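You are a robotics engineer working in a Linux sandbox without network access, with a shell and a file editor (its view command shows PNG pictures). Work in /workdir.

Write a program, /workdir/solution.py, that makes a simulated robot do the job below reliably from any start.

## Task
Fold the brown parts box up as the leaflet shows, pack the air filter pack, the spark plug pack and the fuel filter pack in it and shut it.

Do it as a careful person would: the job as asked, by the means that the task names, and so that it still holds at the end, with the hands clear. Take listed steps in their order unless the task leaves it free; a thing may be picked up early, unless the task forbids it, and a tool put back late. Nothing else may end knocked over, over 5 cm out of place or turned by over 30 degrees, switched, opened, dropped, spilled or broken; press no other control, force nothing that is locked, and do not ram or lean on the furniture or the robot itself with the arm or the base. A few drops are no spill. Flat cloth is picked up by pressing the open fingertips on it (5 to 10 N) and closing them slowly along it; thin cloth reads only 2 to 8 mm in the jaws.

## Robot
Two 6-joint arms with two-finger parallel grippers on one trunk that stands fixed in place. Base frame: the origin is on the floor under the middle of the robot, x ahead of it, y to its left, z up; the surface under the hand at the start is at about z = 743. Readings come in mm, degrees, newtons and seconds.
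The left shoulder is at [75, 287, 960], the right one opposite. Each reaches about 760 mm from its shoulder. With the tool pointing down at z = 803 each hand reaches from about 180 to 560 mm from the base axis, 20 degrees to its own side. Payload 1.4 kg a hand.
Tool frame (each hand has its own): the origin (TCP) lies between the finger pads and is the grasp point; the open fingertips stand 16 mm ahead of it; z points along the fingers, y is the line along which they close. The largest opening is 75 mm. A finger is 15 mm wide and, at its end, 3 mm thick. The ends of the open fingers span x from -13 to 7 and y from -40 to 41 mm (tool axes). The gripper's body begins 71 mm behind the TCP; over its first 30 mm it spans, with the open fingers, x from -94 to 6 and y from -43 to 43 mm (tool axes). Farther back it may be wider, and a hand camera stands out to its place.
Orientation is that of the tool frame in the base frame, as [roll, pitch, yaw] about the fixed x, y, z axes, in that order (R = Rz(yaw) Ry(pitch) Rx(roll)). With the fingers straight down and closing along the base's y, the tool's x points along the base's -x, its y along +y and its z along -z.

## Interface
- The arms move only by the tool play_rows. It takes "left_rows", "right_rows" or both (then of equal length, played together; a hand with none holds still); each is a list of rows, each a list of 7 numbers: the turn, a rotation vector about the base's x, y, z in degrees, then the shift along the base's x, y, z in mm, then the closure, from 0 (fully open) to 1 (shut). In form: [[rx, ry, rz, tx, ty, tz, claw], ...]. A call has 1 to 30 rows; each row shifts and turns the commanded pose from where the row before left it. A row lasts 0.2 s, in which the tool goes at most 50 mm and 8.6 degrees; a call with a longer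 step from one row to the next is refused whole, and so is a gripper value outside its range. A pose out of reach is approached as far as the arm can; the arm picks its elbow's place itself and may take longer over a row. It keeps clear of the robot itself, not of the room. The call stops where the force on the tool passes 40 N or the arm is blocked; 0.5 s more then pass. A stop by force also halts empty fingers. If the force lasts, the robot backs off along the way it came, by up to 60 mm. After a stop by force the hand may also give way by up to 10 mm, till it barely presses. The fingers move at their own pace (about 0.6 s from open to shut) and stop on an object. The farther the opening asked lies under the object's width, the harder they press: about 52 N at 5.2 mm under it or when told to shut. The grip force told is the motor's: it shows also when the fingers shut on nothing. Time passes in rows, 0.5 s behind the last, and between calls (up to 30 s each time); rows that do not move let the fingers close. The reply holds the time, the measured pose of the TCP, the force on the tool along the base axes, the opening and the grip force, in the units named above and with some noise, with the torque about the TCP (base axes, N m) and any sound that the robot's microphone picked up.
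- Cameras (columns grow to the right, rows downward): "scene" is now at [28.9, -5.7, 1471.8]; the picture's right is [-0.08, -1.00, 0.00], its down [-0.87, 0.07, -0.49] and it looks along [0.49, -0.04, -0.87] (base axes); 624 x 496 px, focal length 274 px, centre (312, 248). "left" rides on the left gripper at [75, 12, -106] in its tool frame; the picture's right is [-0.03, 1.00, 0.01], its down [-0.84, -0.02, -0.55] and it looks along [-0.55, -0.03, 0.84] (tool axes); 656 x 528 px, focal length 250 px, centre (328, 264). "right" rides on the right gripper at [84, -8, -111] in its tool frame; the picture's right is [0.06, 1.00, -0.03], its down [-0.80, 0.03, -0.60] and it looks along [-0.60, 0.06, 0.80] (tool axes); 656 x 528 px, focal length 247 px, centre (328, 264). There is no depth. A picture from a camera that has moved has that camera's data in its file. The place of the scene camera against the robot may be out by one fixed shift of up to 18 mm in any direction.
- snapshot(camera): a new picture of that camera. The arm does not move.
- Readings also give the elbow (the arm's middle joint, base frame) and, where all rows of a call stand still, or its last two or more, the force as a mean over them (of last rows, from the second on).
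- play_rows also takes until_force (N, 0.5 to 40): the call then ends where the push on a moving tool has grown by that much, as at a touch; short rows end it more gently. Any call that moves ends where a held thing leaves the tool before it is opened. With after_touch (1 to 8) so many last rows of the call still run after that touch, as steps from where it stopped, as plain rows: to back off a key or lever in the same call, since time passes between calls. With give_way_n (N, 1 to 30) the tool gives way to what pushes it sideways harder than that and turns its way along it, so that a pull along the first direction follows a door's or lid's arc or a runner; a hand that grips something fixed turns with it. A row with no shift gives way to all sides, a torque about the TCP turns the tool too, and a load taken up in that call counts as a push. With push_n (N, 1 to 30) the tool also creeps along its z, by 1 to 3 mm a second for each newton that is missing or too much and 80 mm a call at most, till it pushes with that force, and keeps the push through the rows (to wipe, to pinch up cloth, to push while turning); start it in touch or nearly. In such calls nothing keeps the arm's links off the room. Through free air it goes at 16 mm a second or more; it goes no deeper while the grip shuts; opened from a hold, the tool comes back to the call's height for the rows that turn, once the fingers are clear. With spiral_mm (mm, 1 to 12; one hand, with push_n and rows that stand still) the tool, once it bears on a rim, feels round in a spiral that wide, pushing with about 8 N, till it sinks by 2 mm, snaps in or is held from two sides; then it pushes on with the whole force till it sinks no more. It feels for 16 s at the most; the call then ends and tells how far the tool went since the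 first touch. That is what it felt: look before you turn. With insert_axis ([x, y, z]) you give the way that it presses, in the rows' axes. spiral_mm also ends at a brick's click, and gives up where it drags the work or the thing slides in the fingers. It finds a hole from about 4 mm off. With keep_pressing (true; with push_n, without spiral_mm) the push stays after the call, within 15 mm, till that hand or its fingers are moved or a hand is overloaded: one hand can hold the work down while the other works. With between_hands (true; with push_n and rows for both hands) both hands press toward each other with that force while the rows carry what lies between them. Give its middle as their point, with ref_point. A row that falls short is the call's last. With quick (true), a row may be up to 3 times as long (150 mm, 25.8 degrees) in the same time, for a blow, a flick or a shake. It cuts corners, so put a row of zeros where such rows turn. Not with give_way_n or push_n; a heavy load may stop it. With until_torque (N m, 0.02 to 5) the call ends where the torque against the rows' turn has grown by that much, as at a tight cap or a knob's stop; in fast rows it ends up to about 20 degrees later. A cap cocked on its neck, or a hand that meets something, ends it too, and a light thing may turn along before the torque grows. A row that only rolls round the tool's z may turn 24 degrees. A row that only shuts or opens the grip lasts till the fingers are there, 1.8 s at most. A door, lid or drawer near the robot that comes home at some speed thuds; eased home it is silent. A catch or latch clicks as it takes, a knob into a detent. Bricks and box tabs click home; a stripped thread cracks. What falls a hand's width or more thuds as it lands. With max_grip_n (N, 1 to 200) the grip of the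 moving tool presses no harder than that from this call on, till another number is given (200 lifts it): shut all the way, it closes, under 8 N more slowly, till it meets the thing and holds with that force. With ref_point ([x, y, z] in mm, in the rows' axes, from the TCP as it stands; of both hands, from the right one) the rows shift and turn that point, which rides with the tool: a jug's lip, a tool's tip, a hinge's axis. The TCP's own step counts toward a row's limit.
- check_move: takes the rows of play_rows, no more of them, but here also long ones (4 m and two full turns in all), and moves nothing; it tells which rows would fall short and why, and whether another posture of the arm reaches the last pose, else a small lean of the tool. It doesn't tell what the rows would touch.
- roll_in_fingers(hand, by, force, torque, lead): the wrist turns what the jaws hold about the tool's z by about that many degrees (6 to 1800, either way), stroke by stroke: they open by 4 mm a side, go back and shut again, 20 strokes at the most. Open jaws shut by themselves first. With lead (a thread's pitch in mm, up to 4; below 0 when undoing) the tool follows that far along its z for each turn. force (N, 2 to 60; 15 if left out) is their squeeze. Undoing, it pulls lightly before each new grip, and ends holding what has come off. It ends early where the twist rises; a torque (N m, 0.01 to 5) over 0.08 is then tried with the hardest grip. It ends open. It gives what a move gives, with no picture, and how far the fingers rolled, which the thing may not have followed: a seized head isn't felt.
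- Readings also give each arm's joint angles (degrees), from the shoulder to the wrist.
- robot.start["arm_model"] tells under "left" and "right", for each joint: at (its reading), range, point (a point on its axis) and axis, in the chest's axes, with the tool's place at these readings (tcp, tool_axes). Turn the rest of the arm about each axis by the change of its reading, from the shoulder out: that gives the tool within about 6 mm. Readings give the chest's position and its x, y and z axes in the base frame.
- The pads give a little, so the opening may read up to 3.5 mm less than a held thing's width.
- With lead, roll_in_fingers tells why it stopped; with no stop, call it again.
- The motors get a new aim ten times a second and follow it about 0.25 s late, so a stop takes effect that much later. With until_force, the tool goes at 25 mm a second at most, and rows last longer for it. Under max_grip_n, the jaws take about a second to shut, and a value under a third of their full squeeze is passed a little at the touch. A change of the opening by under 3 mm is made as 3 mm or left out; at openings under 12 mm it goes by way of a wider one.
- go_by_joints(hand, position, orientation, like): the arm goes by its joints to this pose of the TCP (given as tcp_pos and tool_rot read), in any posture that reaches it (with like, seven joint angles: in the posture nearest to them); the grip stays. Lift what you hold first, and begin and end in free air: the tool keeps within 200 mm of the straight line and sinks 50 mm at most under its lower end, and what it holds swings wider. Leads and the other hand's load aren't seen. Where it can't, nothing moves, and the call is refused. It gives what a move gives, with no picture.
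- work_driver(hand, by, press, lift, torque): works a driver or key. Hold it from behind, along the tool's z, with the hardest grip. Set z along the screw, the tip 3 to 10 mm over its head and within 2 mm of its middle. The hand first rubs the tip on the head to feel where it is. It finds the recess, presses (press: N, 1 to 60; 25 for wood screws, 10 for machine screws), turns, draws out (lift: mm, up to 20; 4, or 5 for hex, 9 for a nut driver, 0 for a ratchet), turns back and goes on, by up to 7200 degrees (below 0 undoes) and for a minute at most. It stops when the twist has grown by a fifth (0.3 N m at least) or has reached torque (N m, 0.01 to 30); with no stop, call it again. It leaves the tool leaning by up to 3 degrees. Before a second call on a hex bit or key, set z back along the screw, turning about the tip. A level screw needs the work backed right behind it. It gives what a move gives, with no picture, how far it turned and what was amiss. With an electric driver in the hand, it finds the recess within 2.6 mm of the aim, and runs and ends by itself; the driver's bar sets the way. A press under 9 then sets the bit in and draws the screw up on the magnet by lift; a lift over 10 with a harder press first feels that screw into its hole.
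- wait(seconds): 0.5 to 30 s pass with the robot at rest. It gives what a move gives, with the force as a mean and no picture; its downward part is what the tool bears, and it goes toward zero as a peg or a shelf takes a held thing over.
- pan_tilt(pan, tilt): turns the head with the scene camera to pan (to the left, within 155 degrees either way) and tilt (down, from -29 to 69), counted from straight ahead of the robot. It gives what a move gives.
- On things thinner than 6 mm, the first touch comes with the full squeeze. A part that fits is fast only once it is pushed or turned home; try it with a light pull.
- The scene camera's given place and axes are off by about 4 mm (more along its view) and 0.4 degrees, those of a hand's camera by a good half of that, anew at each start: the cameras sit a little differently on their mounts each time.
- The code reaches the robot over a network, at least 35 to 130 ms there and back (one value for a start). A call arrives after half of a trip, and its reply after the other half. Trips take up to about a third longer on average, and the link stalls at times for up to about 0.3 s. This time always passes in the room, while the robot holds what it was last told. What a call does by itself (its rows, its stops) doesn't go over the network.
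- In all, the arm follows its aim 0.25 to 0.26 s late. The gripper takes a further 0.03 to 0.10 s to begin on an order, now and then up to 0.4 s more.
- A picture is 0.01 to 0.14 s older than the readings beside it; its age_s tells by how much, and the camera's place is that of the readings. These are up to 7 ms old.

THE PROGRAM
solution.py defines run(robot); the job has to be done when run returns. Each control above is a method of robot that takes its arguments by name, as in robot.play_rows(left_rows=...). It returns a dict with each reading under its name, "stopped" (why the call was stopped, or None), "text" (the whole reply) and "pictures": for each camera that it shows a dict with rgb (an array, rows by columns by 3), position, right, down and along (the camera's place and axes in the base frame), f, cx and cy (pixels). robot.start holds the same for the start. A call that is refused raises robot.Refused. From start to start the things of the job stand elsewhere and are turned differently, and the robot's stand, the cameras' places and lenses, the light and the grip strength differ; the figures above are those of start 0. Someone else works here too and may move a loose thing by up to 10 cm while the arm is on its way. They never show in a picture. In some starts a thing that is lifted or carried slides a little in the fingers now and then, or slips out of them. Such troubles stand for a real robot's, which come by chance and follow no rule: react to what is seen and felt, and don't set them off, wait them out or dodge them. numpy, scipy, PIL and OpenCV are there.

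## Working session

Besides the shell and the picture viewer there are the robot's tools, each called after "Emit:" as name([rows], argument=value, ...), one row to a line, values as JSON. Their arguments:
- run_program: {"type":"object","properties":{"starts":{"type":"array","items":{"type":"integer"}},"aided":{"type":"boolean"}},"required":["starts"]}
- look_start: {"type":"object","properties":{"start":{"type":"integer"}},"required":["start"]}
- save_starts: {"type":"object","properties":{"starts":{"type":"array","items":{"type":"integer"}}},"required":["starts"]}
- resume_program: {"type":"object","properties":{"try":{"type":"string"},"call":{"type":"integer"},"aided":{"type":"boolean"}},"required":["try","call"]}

Start 0 reads:
t: 0.0
left_tcp_pos: [260.6, 79.4, 1015.6]
left_tool_rot: [179.0, -0.5, 179.9]
left_contact_force: [0.6, -0.6, -0.1]
left_wrist_torque: [0.01, 0.02, 0.01]
left_grip_width: 75.0
left_grip_force: 0.1
left_joint angles: [42.2, 14.2, 0.0, 80.5, 86.4, 90.4, 42.1]
left_elbow: [123.0, 242.9, 1216.0]
right_tcp_pos: [277.0, -186.4, 1010.1]
right_tool_rot: [179.7, 0.0, 180.0]
right_contact_force: [0.2, -0.8, 0.2]
right_wrist_torque: [0.02, 0.03, 0.02]
right_grip_width: 75.0
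right_grip_force: 0.0
right_joint angles: [23.3, 2.9, 0.0, 94.8, 82.1, 89.7, 23.3]
right_elbow: [90.0, -287.0, 1224.1]
chest position: [-0.0, -0.1, 960.0]
chest axes: [[1.0, -0.0005, 0.0], [0.0005, 1.0, 0.0], [0.0, 0.0, 1.0]]
head pan, tilt: [-4.3, 60.8]
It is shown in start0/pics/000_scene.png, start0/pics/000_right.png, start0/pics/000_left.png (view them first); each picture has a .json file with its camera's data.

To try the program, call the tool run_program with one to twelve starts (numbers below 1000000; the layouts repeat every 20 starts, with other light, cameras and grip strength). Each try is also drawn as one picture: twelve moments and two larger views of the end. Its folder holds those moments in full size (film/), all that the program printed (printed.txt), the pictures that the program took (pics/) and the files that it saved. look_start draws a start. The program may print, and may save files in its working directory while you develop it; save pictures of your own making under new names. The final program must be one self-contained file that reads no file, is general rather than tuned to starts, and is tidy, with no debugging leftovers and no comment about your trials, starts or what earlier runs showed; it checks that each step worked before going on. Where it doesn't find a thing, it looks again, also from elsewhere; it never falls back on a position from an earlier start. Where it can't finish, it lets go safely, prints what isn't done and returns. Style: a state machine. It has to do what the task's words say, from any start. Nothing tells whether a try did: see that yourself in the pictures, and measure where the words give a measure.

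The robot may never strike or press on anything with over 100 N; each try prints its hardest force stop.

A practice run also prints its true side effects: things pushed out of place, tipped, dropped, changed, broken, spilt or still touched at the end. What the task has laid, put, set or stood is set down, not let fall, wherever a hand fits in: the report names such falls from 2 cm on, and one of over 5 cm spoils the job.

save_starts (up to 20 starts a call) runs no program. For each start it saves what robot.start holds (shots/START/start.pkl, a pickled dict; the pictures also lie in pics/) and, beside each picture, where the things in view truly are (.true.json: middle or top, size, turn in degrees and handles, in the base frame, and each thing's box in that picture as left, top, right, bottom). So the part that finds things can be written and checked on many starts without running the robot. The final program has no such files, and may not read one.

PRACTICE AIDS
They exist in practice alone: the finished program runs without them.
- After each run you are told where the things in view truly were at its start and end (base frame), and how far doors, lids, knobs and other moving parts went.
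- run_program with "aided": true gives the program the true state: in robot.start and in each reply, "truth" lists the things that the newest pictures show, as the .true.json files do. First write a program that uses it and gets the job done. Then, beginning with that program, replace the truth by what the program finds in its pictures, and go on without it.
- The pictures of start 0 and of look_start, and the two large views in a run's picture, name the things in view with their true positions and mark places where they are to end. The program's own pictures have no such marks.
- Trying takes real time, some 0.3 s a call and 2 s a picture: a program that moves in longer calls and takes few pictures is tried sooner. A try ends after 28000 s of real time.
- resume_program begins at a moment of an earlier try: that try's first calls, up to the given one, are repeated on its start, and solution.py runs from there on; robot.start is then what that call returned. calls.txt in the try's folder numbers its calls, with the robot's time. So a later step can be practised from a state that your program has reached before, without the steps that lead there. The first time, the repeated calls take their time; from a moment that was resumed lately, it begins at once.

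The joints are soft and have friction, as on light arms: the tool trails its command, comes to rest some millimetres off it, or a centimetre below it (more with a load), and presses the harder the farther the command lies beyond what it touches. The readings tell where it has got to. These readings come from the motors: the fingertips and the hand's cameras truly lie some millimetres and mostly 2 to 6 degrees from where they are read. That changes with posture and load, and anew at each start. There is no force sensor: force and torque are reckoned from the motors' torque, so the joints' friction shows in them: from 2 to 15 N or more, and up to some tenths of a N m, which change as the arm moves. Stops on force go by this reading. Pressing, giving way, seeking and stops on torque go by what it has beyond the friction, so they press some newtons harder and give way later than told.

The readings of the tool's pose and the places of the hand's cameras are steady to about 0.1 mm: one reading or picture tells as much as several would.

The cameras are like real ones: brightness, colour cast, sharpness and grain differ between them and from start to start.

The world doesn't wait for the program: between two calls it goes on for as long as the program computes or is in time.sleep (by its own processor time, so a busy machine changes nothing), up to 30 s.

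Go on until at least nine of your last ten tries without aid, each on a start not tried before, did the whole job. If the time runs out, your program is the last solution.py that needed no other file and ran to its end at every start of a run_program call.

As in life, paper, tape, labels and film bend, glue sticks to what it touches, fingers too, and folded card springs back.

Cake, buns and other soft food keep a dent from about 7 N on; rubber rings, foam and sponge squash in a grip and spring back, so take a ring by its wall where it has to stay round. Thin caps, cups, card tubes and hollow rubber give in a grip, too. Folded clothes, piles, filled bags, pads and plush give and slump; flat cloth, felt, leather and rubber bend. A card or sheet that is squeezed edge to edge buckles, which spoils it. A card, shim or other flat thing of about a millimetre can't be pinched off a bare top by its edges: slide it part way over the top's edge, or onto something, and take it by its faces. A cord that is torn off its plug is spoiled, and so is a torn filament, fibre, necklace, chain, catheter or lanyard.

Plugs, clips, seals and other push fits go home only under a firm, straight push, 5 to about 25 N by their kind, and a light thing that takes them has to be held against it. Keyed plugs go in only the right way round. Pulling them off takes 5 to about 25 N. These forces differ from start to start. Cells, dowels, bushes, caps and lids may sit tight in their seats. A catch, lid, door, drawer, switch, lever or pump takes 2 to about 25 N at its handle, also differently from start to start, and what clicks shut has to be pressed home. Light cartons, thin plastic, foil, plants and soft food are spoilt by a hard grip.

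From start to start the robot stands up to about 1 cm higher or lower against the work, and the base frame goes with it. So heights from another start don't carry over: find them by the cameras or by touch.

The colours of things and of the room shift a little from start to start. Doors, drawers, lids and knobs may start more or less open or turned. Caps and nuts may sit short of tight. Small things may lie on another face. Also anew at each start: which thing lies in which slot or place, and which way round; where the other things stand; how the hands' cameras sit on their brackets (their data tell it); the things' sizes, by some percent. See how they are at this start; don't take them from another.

```bash
cd /workdir; ls -laR . | head -50; nproc; free -g; python3 -c "import cv2, numpy, scipy; print(cv2.__version__, numpy.__version__, scipy.__version__)"
```

```text
.:
total 16
drwxr-xr-x  4 agent agent 4096 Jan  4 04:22 .
drwxr-xr-x 22 root  root  4096 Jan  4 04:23 ..
drwxr-xr-x  2 agent agent 4096 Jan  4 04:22 pics
drwxr-xr-x  3 agent agent 4096 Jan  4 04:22 start0

./pics:
total 8
drwxr-xr-x 2 agent agent 4096 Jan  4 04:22 .
drwxr-xr-x 4 agent agent 4096 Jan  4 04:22 ..

./start0:
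total 12
drwxr-xr-x 3 agent agent 4096 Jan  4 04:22 .
drwxr-xr-x 4 agent agent 4096 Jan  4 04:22 ..
drwxr-xr-x 2 agent agent 4096 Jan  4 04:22 pics

./start0/pics:
total 1412
drwxr-xr-x 2 agent agent   4096 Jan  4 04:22 .
drwxr-xr-x 3 agent agent   4096 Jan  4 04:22 ..
-rw-r--r-- 1 agent agent    196 Jan  1  1970 000_left.json
-rw-r--r-- 1 agent agent 411693 Jan  1  1970 000_left.png
-rw-r--r-- 1 agent agent    196 Jan  1  1970 000_right.json
-rw-r--r-- 1 agent agent 507264 Jan  1  1970 000_right.png
-rw-r--r-- 1 agent agent    194 Jan  1  1970 000_scene.json
-rw-r--r-- 1 agent agent 500822 Jan  1  1970 000_scene.png
2
               total        used        free      shared  buff/cache   available
Mem:               3           0           3           0           0           3
Swap:              0           0           0
4.12.0 2.3.5 1.16.1
```

View /workdir/start0/pics/000_scene.png

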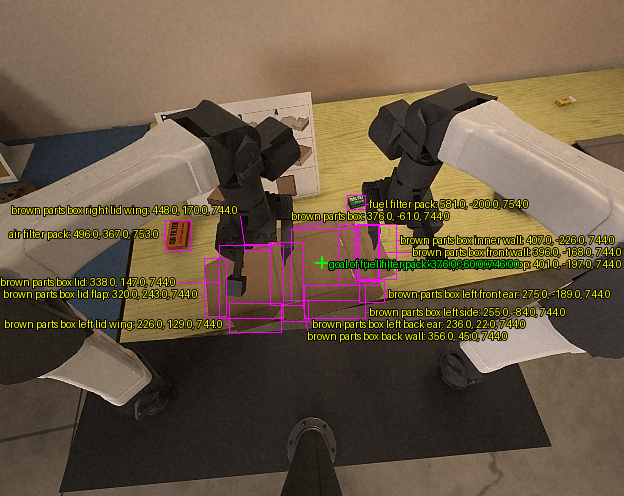

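View /workdir/start0/pics/000_right.png

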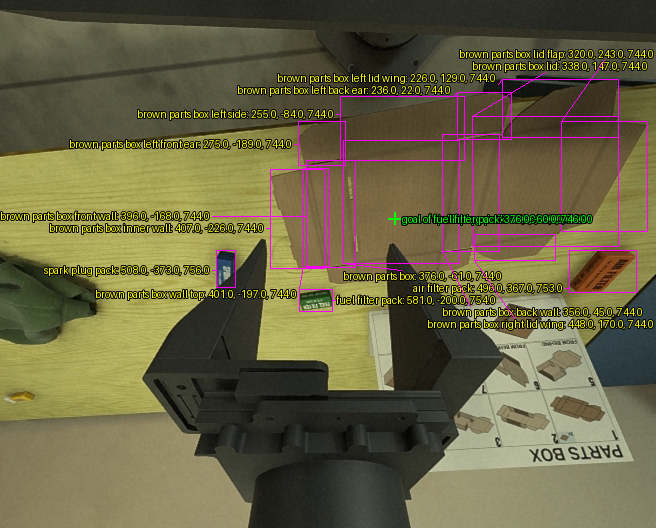

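View /workdir/start0/pics/000_left.png

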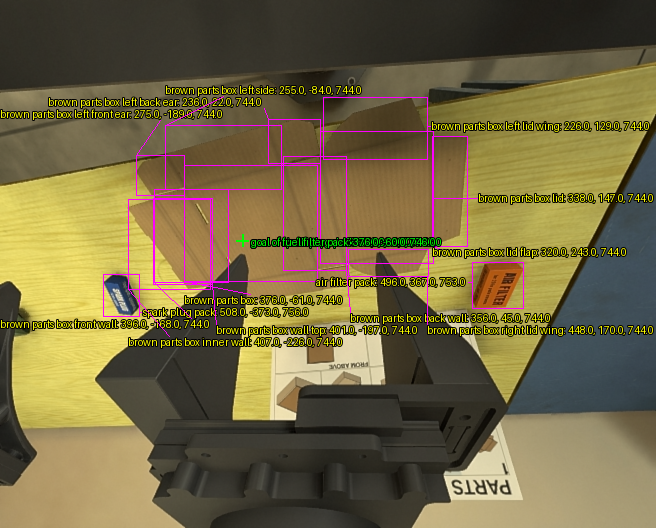

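Emit:
save_starts(starts=[0,1,2,3,4,5,6,7,8,9,10,11,12,13,14,15,16,17,18,19])

```text
shots/0: start.pkl, pics/000_scene.true.json, pics/000_right.true.json, pics/000_left.true.json
shots/1: start.pkl, pics/000_scene.true.json, pics/000_right.true.json, pics/000_left.true.json
shots/2: start.pkl, pics/000_scene.true.json, pics/000_right.true.json, pics/000_left.true.json
shots/3: start.pkl, pics/000_scene.true.json, pics/000_right.true.json, pics/000_left.true.json
shots/4: start.pkl, pics/000_scene.true.json, pics/000_right.true.json, pics/000_left.true.json
shots/5: start.pkl, pics/000_scene.true.json, pics/000_right.true.json, pics/000_left.true.json
shots/6: start.pkl, pics/000_scene.true.json, pics/000_right.true.json, pics/000_left.true.json
shots/7: start.pkl, pics/000_scene.true.json, pics/000_right.true.json, pics/000_left.true.json
shots/8: start.pkl, pics/000_scene.true.json, pics/000_right.true.json, pics/000_left.true.json
shots/9: start.pkl, pics/000_scene.true.json, pics/000_right.true.json, pics/000_left.true.json
shots/10: start.pkl, pics/000_scene.true.json, pics/000_right.true.json, pics/000_left.true.json
shots/11: start.pkl, pics/000_scene.true.json, pics/000_right.true.json, pics/000_left.true.json
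shots/12: start.pkl, pics/000_scene.true.json, pics/000_right.true.json, pics/000_left.true.json
shots/13: start.pkl, pics/000_scene.true.json, pics/000_right.true.json, pics/000_left.true.json
shots/14: start.pkl, pics/000_scene.true.json, pics/000_right.true.json, pics/000_left.true.json
shots/15: start.pkl, pics/000_scene.true.json, pics/000_right.true.json, pics/000_left.true.json
shots/16: start.pkl, pics/000_scene.true.json, pics/000_right.true.json, pics/000_left.true.json
shots/17: start.pkl, pics/000_scene.true.json, pics/000_right.true.json, pics/000_left.true.json
shots/18: start.pkl, pics/000_scene.true.json, pics/000_right.true.json, pics/000_left.true.json
shots/19: start.pkl, pics/000_scene.true.json, pics/000_right.true.json, pics/000_left.true.json
```

```bash
cd /workdir; cat start0/pics/*.json
```

```text
{"position": [185.9, 91.0, 1122.6], "right": [0.0323, 0.9995, 0.0027], "down": [0.8422, -0.0287, 0.5385], "along": [0.5383, -0.0152, -0.8426], "f": 250.1, "cx": 328.0, "cy": 264.0, "age_s": 0.086}{"position": [193.6, -195.3, 1121.6], "right": [-0.0574, 0.9978, 0.033], "down": [0.7973, 0.0259, 0.6029], "along": [0.6007, 0.0609, -0.7971], "f": 247.0, "cx": 328.0, "cy": 264.0, "age_s": 0.079}{"position": [28.9, -5.7, 1471.8], "right": [-0.0762, -0.9971, 0.0], "down": [-0.8703, 0.0665, -0.488], "along": [0.4865, -0.0372, -0.8729], "f": 273.7, "cx": 312.0, "cy": 248.0, "age_s": 0.078}
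```

```bash
cd /workdir; ls shots/0 shots/0/pics; cat shots/0/pics/000_scene.true.json; echo; python3 -c "
import pickle
d=pickle.load(open('shots/0/start.pkl','rb'))
for k,v in d.items():
    if k=='pictures':
        for c,p in v.items(): print(c,{a:(b if a!='rgb' else b.shape) for a,b in p.items()})
    else: print(k,v)
"
```

```text
shots/0:
pics
start.pkl

shots/0/pics:
000_left.json
000_left.png
000_left.true.json
000_right.json
000_right.png
000_right.true.json
000_scene.json
000_scene.png
000_scene.true.json
{"time_s": 0.0, "things": [{"name": "brown parts box", "centre": [376.0, -61.0, 744.0], "size": [193.0, 163.0, 3.0], "yaw": 11.0, "tilt": 0, "foot_top_z": [743.0, 746.0], "box": [291, 229, 359, 300]}, {"name": "air filter pack", "centre": [496.0, 367.0, 753.0], "size": [93.0, 55.0, 21.0], "yaw": 2.0, "tilt": 0, "foot_top_z": [743.0, 764.0], "box": [165, 220, 191, 250]}, {"name": "brown parts box inside", "top": [376.0, -60.0, 746.0], "size": [166.0, 126.0], "yaw": 11.0}, {"name": "spark plug pack", "centre": [508.0, -373.0, 756.0], "size": [91.0, 28.0, 26.0], "yaw": -12.0, "tilt": 0, "foot_top_z": [743.0, 768.0]}, {"name": "fuel filter pack", "centre": [581.0, -200.0, 754.0], "size": [66.0, 32.0, 23.0], "yaw": -77.0, "tilt": 0, "foot_top_z": [743.0, 766.0], "box": [347, 195, 365, 209]}, {"name": "brown parts box left front ear", "centre": [275.0, -189.0, 744.0], "handles": [[289.0, -210.0, 744.0]], "moves": "turns", "axis": [-0.98, -0.18, 0.0], "pivot": [269.0, -161.0, 744.0], "now": -0.0, "shut_open": [90.0, 0.0], "box": [359, 281, 384, 302]}, {"name": "brown parts box left back ear", "centre": [236.0, 22.0, 744.0], "handles": [[242.0, 46.0, 744.0]], "moves": "turns", "axis": [0.98, 0.18, 0.0], "pivot": [240.0, -7.0, 744.0], "now": 0.0, "shut_open": [90.0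, 0.0], "box": [283, 300, 308, 321]}, {"name": "brown parts box left lid wing", "centre": [226.0, 129.0, 744.0], "handles": [[208.0, 139.0, 744.0]], "moves": "turns", "axis": [-0.18, 0.98, 0.0], "pivot": [247.0, 130.0, 744.0], "now": 0.0, "shut_open": [90.0, 0.0], "box": [229, 303, 281, 332]}, {"name": "brown parts box left side", "centre": [255.0, -84.0, 744.0], "moves": "turns", "axis": [-0.18, 0.98, 0.0], "pivot": [281.0, -79.0, 744.0], "now": 0.0, "shut_open": [90.0, 0.0], "box": [304, 285, 365, 318]}, {"name": "brown parts box back wall", "centre": [356.0, 45.0, 744.0], "moves": "turns", "axis": [0.98, 0.18, 0.0], "pivot": [361.0, 19.0, 744.0], "now": -0.0, "shut_open": [90.0, 0.0], "box": [270, 242, 303, 305]}, {"name": "brown parts box front wall", "centre": [396.0, -168.0, 744.0], "moves": "turns", "axis": [-0.98, -0.18, 0.0], "pivot": [391.0, -141.0, 744.0], "now": -0.0, "shut_open": [90.0, 0.0], "box": [339, 225, 378, 285]}, {"name": "brown parts box wall top", "centre": [401.0, -197.0, 744.0], "moves": "turns", "axis": [-0.98, -0.18, 0.0], "pivot": [401.0, -194.0, 744.0], "now": -0.0, "shut_open": [90.0, 0.0], "box": [355, 225, 379, 280]}, {"name": "brown parts box lid", "centre": [338.0, 147.0, 744.0], "moves": "turns", "axis": [0.98, 0.18, 0.0], "pivot": [352.0, 71.0, 744.0], "now": 0.0, "shut_open": [90.0, 0.0], "box": [219, 245, 283, 318]}, {"name": "brown parts box inner wall", "centre": [407.0, -226.0, 744.0], "handles": [[410.0, -244.0, 744.0]], "moves": "turns", "axis": [-0.98, -0.18, 0.0], "pivot": [402.0, -200.0, 744.0], "now": -0.0, "shut_open": [90.0, 0.0], "box": [357, 224, 396, 279]}, {"name": "brown parts box lid flap", "centre": [320.0, 243.0, 744.0], "handles": [[317.0, 258.0, 744.0]], "moves": "turns", "axis": [0.98, 0.18, 0.0], "pivot": [324.0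, 222.0, 744.0], "now": 0.0, "shut_open": [90.0, 0.0], "box": [204, 258, 226, 316]}, {"name": "brown parts box right lid wing", "centre": [448.0, 170.0, 744.0], "handles": [[462.0, 186.0, 744.0]], "moves": "turns", "axis": [0.18, -0.98, 0.0], "pivot": [428.0, 163.0, 744.0], "now": 0.0, "shut_open": [90.0, 0.0], "box": [244, 244, 268, 251]}]}
stopped None
text t: 0.0
left_tcp_pos: [260.6, 79.4, 1015.6]
left_tool_rot: [179.0, -0.5, 179.9]
left_contact_force: [0.6, -0.6, -0.1]
left_wrist_torque: [0.01, 0.02, 0.01]
left_grip_width: 75.0
left_grip_force: 0.1
left_joint angles: [42.2, 14.2, 0.0, 80.5, 86.4, 90.4, 42.1]
left_elbow: [123.0, 242.9, 1216.0]
right_tcp_pos: [277.0, -186.4, 1010.1]
right_tool_rot: [179.7, 0.0, 180.0]
right_contact_force: [0.2, -0.8, 0.2]
right_wrist_torque: [0.02, 0.03, 0.02]
right_grip_width: 75.0
right_grip_force: 0.0
right_joint angles: [23.3, 2.9, 0.0, 94.8, 82.1, 89.7, 23.3]
right_elbow: [90.0, -287.0, 1224.1]
chest position: [-0.0, -0.1, 960.0]
chest axes: [[1.0, -0.0005, 0.0], [0.0005, 1.0, 0.0], [0.0, 0.0, 1.0]]
head pan, tilt: [-4.3, 60.8]
t 0.0
left_tcp_pos [260.6, 79.4, 1015.6]
left_tool_rot [179.0, -0.5, 179.9]
left_contact_force [0.6, -0.6, -0.1]
left_wrist_torque [0.01, 0.02, 0.01]
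left_grip_width 75.0
left_grip_force 0.1
left_joint angles [42.2, 14.2, 0.0, 80.5, 86.4, 90.4, 42.1]
left_elbow [123.0, 242.9, 1216.0]
right_tcp_pos [277.0, -186.4, 1010.1]
right_tool_rot [179.7, 0.0, 180.0]
right_contact_force [0.2, -0.8, 0.2]
right_wrist_torque [0.02, 0.03, 0.02]
right_grip_width 75.0
right_grip_force 0.0
right_joint angles [23.3, 2.9, 0.0, 94.8, 82.1, 89.7, 23.3]
right_elbow [90.0, -287.0, 1224.1]
chest position [-0.0, -0.1, 960.0]
chest axes [[1.0, -0.0005, 0.0], [0.0005, 1.0, 0.0], [0.0, 0.0, 1.0]]
head pan, tilt [-4.3, 60.8]
scene {'position': array([  28.9,   -5.7, 1471.8]), 'right': array([-0.0762, -0.9971,  0.    ]), 'down': array([-0.8703,  0.0665, -0.488 ]), 'along': array([ 0.4865, -0.0372, -0.8729]), 'f': 273.7, 'cx': 312.0, 'cy': 248.0, 'age_s': 0.078, 'rgb': (496, 624, 3)}
right {'position': array([ 193.6, -195.3, 1121.6]), 'right': array([-0.0574,  0.9978,  0.033 ]), 'down': array([0.7973, 0.0259, 0.6029]), 'along': array([ 0.6007,  0.0609, -0.7971]), 'f': 247.0, 'cx': 328.0, 'cy': 264.0, 'age_s': 0.079, 'rgb': (528, 656, 3)}
left {'position': array([ 185.9,   91. , 1122.6]), 'right': array([0.0323, 0.9995, 0.0027]), 'down': array([ 0.8422, -0.0287,  0.5385]), 'along': array([ 0.5383, -0.0152, -0.8426]), 'f': 250.1, 'cx': 328.0, 'cy': 264.0, 'age_s': 0.086, 'rgb': (528, 656, 3)}
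arm_model {'left': {'at': [42.25, 14.23, 0.0, 80.5, 86.38, 90.41, 42.14], 'range': [[-148.0, 173.0], [-88.0, 118.0], [0.0, 0.0], [2.0, 175.0], [-88.0, 88.0], [2.0, 178.0], [-118.0, 118.0]], 'point': [[60.0, 300.0, -40.9], [74.8, 286.5, 0.0], [74.8, 286.5, 0.0], [122.8, 242.9, 255.9], [307.2, 75.4, 295.5], [335.4, 49.9, 220.8], [305.8, 77.1, 186.2]], 'axis': [[0.0, 0.0, -1.0], [0.6723, 0.7403, 0.0], [0.0, 0.0, 0.0], [0.6723, 0.7403, 0.0], [0.6723, 0.7403, 0.0], [0.7401, -0.6722, -0.0193], [0.0094, -0.0183, 0.9998]], 'slides': [False, False, False, False, False, False, False], 'tcp': [260.6, 79.5, 55.7], 'tool_axes': [[-1.0, 0.0018, 0.0095], [0.002, 0.9998, 0.0183], [-0.0094, 0.0183, -0.9998]]}, 'right': {'at': [23.35, 2.86, 0.0, 94.84, 82.14, 89.7, 23.33], 'range': [[-148.0, 173.0], [-88.0, 118.0], [0.0, 0.0], [2.0, 175.0], [-88.0, 88.0], [2.0, 178.0], [-118.0, 118.0]], 'point': [[60.0, -300.0, -40.9], [78.4, -292.1, 0.0], [78.4, -292.1, 0.0], [90.4, -286.8, 263.7], [320.7, -187.4, 290.3], [357.2, -171.7, 216.4], [321.0, -187.1, 181.0]], 'axis': [[0.0, 0.0, 1.0], [-0.3963, 0.9181, 0.0], [0.0, 0.0, 0.0], [-0.3963, 0.9181, 0.0], [-0.3963, 0.9181, 0.0], [-0.9181, -0.3963, -0.0028], [0.0005, 0.0059, -1.0]], 'slides': [False, False, False, False, False, False, False], 'tcp': [277.0, -186.4, 50.0], 'tool_axes': [[-1.0, -0.0004, -0.0005], [-0.0004, 1.0, 0.0059], [0.0005, 0.0059, -1.0]]}}
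```

```bash
cd /workdir; mkdir -p tmp; python3 -c "
import json,glob
for s in range(20):
    T={}
    for c in ['scene','left','right']:
        for t in json.load(open(f'shots/{s}/pics/000_{c}.true.json'))['things']:
            T[t['name']]=t
    b=T['brown parts box']
    print(s,b['centre'],b['size'],b['yaw'],'ins',T.get('brown parts box inside',{}).get('size'), 'lid',T['brown parts box lid']['centre'], len(T))
    for n in T:
        if not n.startswith('brown'): print('     ',n,T[n].get('centre'),T[n].get('size'),T[n].get('yaw'),T[n].get('tilt'))
"
python3 -c "
from PIL import Image
ims=[Image.open(f'shots/{s}/pics/000_scene.png') for s in range(6)]
W=Image.new('RGB',(624*3,496*2))
for i,m in enumerate(ims): W.paste(m,((i%3)*624,(i//3)*496))
W.save('tmp/a.png')
"
```

```text
0 [376.0, -61.0, 744.0] [193.0, 163.0, 3.0] 11.0 ins [166.0, 126.0] lid [338.0, 147.0, 744.0] 16
      air filter pack [496.0, 367.0, 753.0] [93.0, 55.0, 21.0] 2.0 0
      spark plug pack [508.0, -373.0, 756.0] [91.0, 28.0, 26.0] -12.0 0
      fuel filter pack [581.0, -200.0, 754.0] [66.0, 32.0, 23.0] -77.0 0
1 [324.0, -103.0, 734.0] [193.0, 163.0, 3.0] 2.0 ins [166.0, 126.0] lid [318.0, 109.0, 734.0] 16
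      air filter pack [324.0, -352.0, 743.0] [96.0, 57.0, 21.0] 176.0 0
      spark plug pack [484.0, -377.0, 745.0] [93.0, 28.0, 25.0] -32.0 0
      fuel filter pack [420.0, 356.0, 744.0] [63.0, 31.0, 23.0] -130.0 0
2 [278.0, 39.0, 735.0] [193.0, 163.0, 3.0] 13.0 ins [166.0, 126.0] lid [232.0, 245.0, 735.0] 16
      air filter pack [335.0, 443.0, 745.0] [90.0, 54.0, 22.0] -150.0 0
      spark plug pack [331.0, -286.0, 746.0] [85.0, 26.0, 24.0] 20.0 0
      fuel filter pack [225.0, -218.0, 746.0] [63.0, 31.0, 25.0] 167.0 0
3 [356.0, 110.0, 736.0] [193.0, 163.0, 3.0] 2.0 ins [166.0, 126.0] lid [347.0, 322.0, 736.0] 16
      air filter pack [517.0, -268.0, 746.0] [95.0, 56.0, 23.0] -11.0 0
      spark plug pack [203.0, 450.0, 747.0] [88.0, 27.0, 25.0] 28.0 0
      fuel filter pack [347.0, -137.0, 747.0] [63.0, 31.0, 24.0] -49.0 0
4 [421.0, -79.0, 742.0] [193.0, 163.0, 3.0] 13.0 ins [166.0, 126.0] lid [375.0, 128.0, 742.0] 16
      air filter pack [380.0, -391.0, 752.0] [93.0, 55.0, 23.0] -23.0 0
      spark plug pack [639.0, -272.0, 753.0] [91.0, 28.0, 24.0] -82.0 0
      fuel filter pack [442.0, 336.0, 752.0] [63.0, 31.0, 23.0] -56.0 0
5 [405.0, 15.0, 746.0] [193.0, 163.0, 3.0] -28.0 ins [166.0, 126.0] lid [503.0, 203.0, 746.0] 16
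      air filter pack [426.0, 408.0, 756.0] [94.0, 56.0, 23.0] 70.0 0
      spark plug pack [509.0, -288.0, 757.0] [85.0, 26.0, 24.0] -94.0 0
      fuel filter pack [264.0, -199.0, 758.0] [66.0, 32.0, 25.0] 104.0 0
6 [304.0, 97.0, 742.0] [193.0, 163.0, 3.0] 20.0 ins [166.0, 126.0] lid [230.0, 295.0, 742.0] 16
      air filter pack [562.0, -67.0, 751.0] [92.0, 55.0, 22.0] 31.0 0
      spark plug pack [396.0, -152.0, 752.0] [84.0, 25.0, 25.0] 156.0 0
      fuel filter pack [63.0, 497.0, 753.0] [67.0, 32.0, 26.0] -66.0 0
7 [307.0, 6.0, 748.0] [193.0, 163.0, 3.0] 5.0 ins [166.0, 126.0] lid [288.0, 216.0, 748.0] 16
      air filter pack [408.0, 338.0, 758.0] [93.0, 55.0, 23.0] 141.0 0
      spark plug pack [227.0, -332.0, 758.0] [83.0, 25.0, 23.0] -26.0 0
      fuel filter pack [366.0, -322.0, 758.0] [62.0, 30.0, 25.0] 13.0 0
8 [339.0, 13.0, 736.0] [193.0, 163.0, 3.0] 162.0 ins [166.0, 126.0] lid [272.0, -188.0, 736.0] 16
      air filter pack [488.0, 267.0, 745.0] [94.0, 56.0, 22.0] -165.0 0
      spark plug pack [465.0, -252.0, 747.0] [82.0, 25.0, 25.0] 88.0 0
      fuel filter pack [428.0, -394.0, 747.0] [68.0, 33.0, 25.0] -31.0 0
9 [519.0, 120.0, 742.0] [193.0, 163.0, 3.0] 21.0 ins [166.0, 126.0] lid [444.0, 317.0, 742.0] 16
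      air filter pack [424.0, -154.0, 752.0] [101.0, 60.0, 23.0] -22.0 0
      spark plug pack [570.0, 475.0, 753.0] [82.0, 25.0, 26.0] 170.0 0
      fuel filter pack [453.0, -308.0, 752.0] [70.0, 34.0, 24.0] -91.0 0
10 [455.0, -155.0, 732.0] [193.0, 163.0, 3.0] -29.0 ins [166.0, 126.0] lid [558.0, 30.0, 732.0] 16
      air filter pack [441.0, 268.0, 741.0] [94.0, 56.0, 22.0] 13.0 0
      spark plug pack [217.0, -262.0, 742.0] [80.0, 24.0, 22.0] 57.0 0
      fuel filter pack [426.0, -541.0, 742.0] [67.0, 33.0, 23.0] -12.0 0
11 [351.0, -48.0, 742.0] [193.0, 163.0, 3.0] -15.0 ins [166.0, 126.0] lid [405.0, 156.0, 742.0] 16
      air filter pack [449.0, -318.0, 752.0] [102.0, 61.0, 23.0] -47.0 0
      spark plug pack [287.0, -309.0, 752.0] [92.0, 28.0, 23.0] 77.0 0
      fuel filter pack [343.0, 340.0, 752.0] [62.0, 30.0, 24.0] 141.0 0
12 [380.0, -7.0, 751.0] [193.0, 163.0, 3.0] 16.0 ins [166.0, 126.0] lid [322.0, 196.0, 751.0] 16
      air filter pack [324.0, -358.0, 761.0] [100.0, 60.0, 22.0] 1.0 0
      spark plug pack [443.0, -247.0, 762.0] [90.0, 27.0, 24.0] -145.0 0
      fuel filter pack [264.0, 397.0, 762.0] [69.0, 34.0, 24.0] -62.0 0
13 [379.0, -185.0, 750.0] [193.0, 163.0, 3.0] 25.0 ins [166.0, 126.0] lid [291.0, 7.0, 750.0] 16
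      air filter pack [286.0, -506.0, 760.0] [93.0, 56.0, 23.0] -24.0 0
      spark plug pack [498.0, 286.0, 761.0] [88.0, 27.0, 25.0] 152.0 0
      fuel filter pack [214.0, -420.0, 760.0] [71.0, 34.0, 24.0] 94.0 0
14 [394.0, -10.0, 742.0] [193.0, 163.0, 3.0] 3.0 ins [166.0, 126.0] lid [382.0, 201.0, 742.0] 16
      air filter pack [302.0, -405.0, 753.0] [100.0, 60.0, 23.0] -97.0 0
      spark plug pack [470.0, -269.0, 753.0] [86.0, 26.0, 24.0] -16.0 0
      fuel filter pack [348.0, 380.0, 753.0] [64.0, 31.0, 24.0] -24.0 0
15 [437.0, 137.0, 741.0] [193.0, 163.0, 3.0] -156.0 ins [166.0, 126.0] lid [523.0, -56.0, 741.0] 16
      air filter pack [510.0, -293.0, 751.0] [98.0, 58.0, 23.0] -103.0 0
      spark plug pack [555.0, 339.0, 751.0] [89.0, 27.0, 24.0] 97.0 0
      fuel filter pack [357.0, -278.0, 751.0] [67.0, 33.0, 24.0] 117.0 0
16 [396.0, -38.0, 733.0] [193.0, 163.0, 3.0] -24.0 ins [166.0, 126.0] lid [481.0, 156.0, 733.0] 16
      air filter pack [478.0, -304.0, 742.0] [101.0, 60.0, 20.0] -108.0 0
      spark plug pack [293.0, 371.0, 744.0] [92.0, 28.0, 24.0] -75.0 0
      fuel filter pack [579.0, -272.0, 743.0] [71.0, 34.0, 23.0] -45.0 0
17 [505.0, 17.0, 745.0] [193.0, 163.0, 3.0] 53.0 ins [166.0, 126.0] lid [336.0, 144.0, 745.0] 16
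      air filter pack [387.0, -386.0, 754.0] [99.0, 59.0, 21.0] 50.0 0
      spark plug pack [574.0, -274.0, 756.0] [88.0, 27.0, 25.0] 158.0 0
      fuel filter pack [582.0, 317.0, 755.0] [63.0, 31.0, 23.0] 85.0 0
18 [504.0, 94.0, 750.0] [193.0, 163.0, 3.0] 141.0 ins [166.0, 126.0] lid [370.0, -70.0, 750.0] 16
      air filter pack [493.0, -242.0, 760.0] [91.0, 54.0, 22.0] -1.0 0
      spark plug pack [369.0, 368.0, 760.0] [87.0, 26.0, 23.0] 145.0 0
      fuel filter pack [285.0, -296.0, 760.0] [66.0, 32.0, 23.0] 102.0 0
19 [452.0, -132.0, 732.0] [193.0, 163.0, 3.0] -39.0 ins [166.0, 126.0] lid [585.0, 32.0, 732.0] 16
      air filter pack [517.0, 266.0, 741.0] [94.0, 56.0, 22.0] -61.0 0
      spark plug pack [562.0, -314.0, 743.0] [86.0, 26.0, 26.0] 72.0 0
      fuel filter pack [436.0, -462.0, 743.0] [69.0, 33.0, 25.0] -67.0 0
```

View /workdir/tmp/a.png

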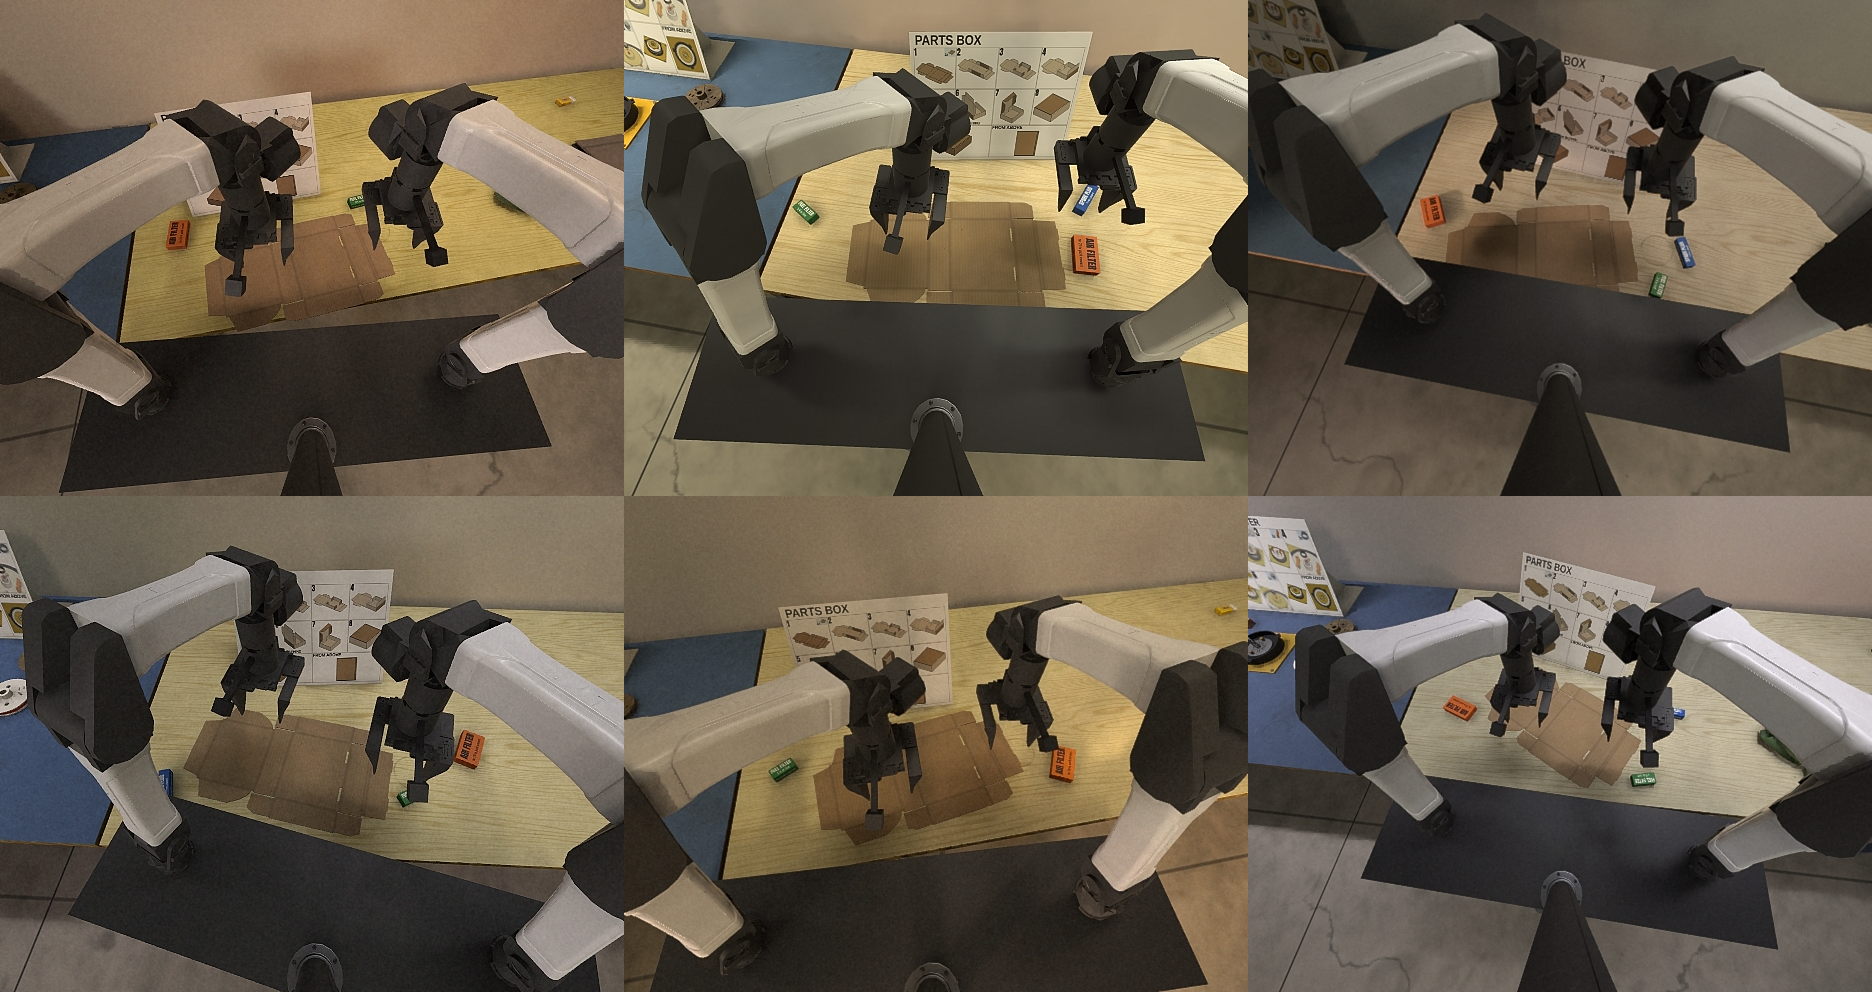

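```bash
cd /workdir; python3 -c "
from PIL import Image, ImageDraw
for name,ss in (('a',range(6,12)),('b',range(12,18)),('c',range(18,20))):
    ims=[Image.open(f'shots/{s}/pics/000_scene.png') for s in ss]
    W=Image.new('RGB',(624*3,496*((len(ims)+2)//3)))
    for i,m in enumerate(ims): W.paste(m,((i%3)*624,(i//3)*496))
    W.save(f'tmp/{name}.png')
"
```

```text
(no output)
```

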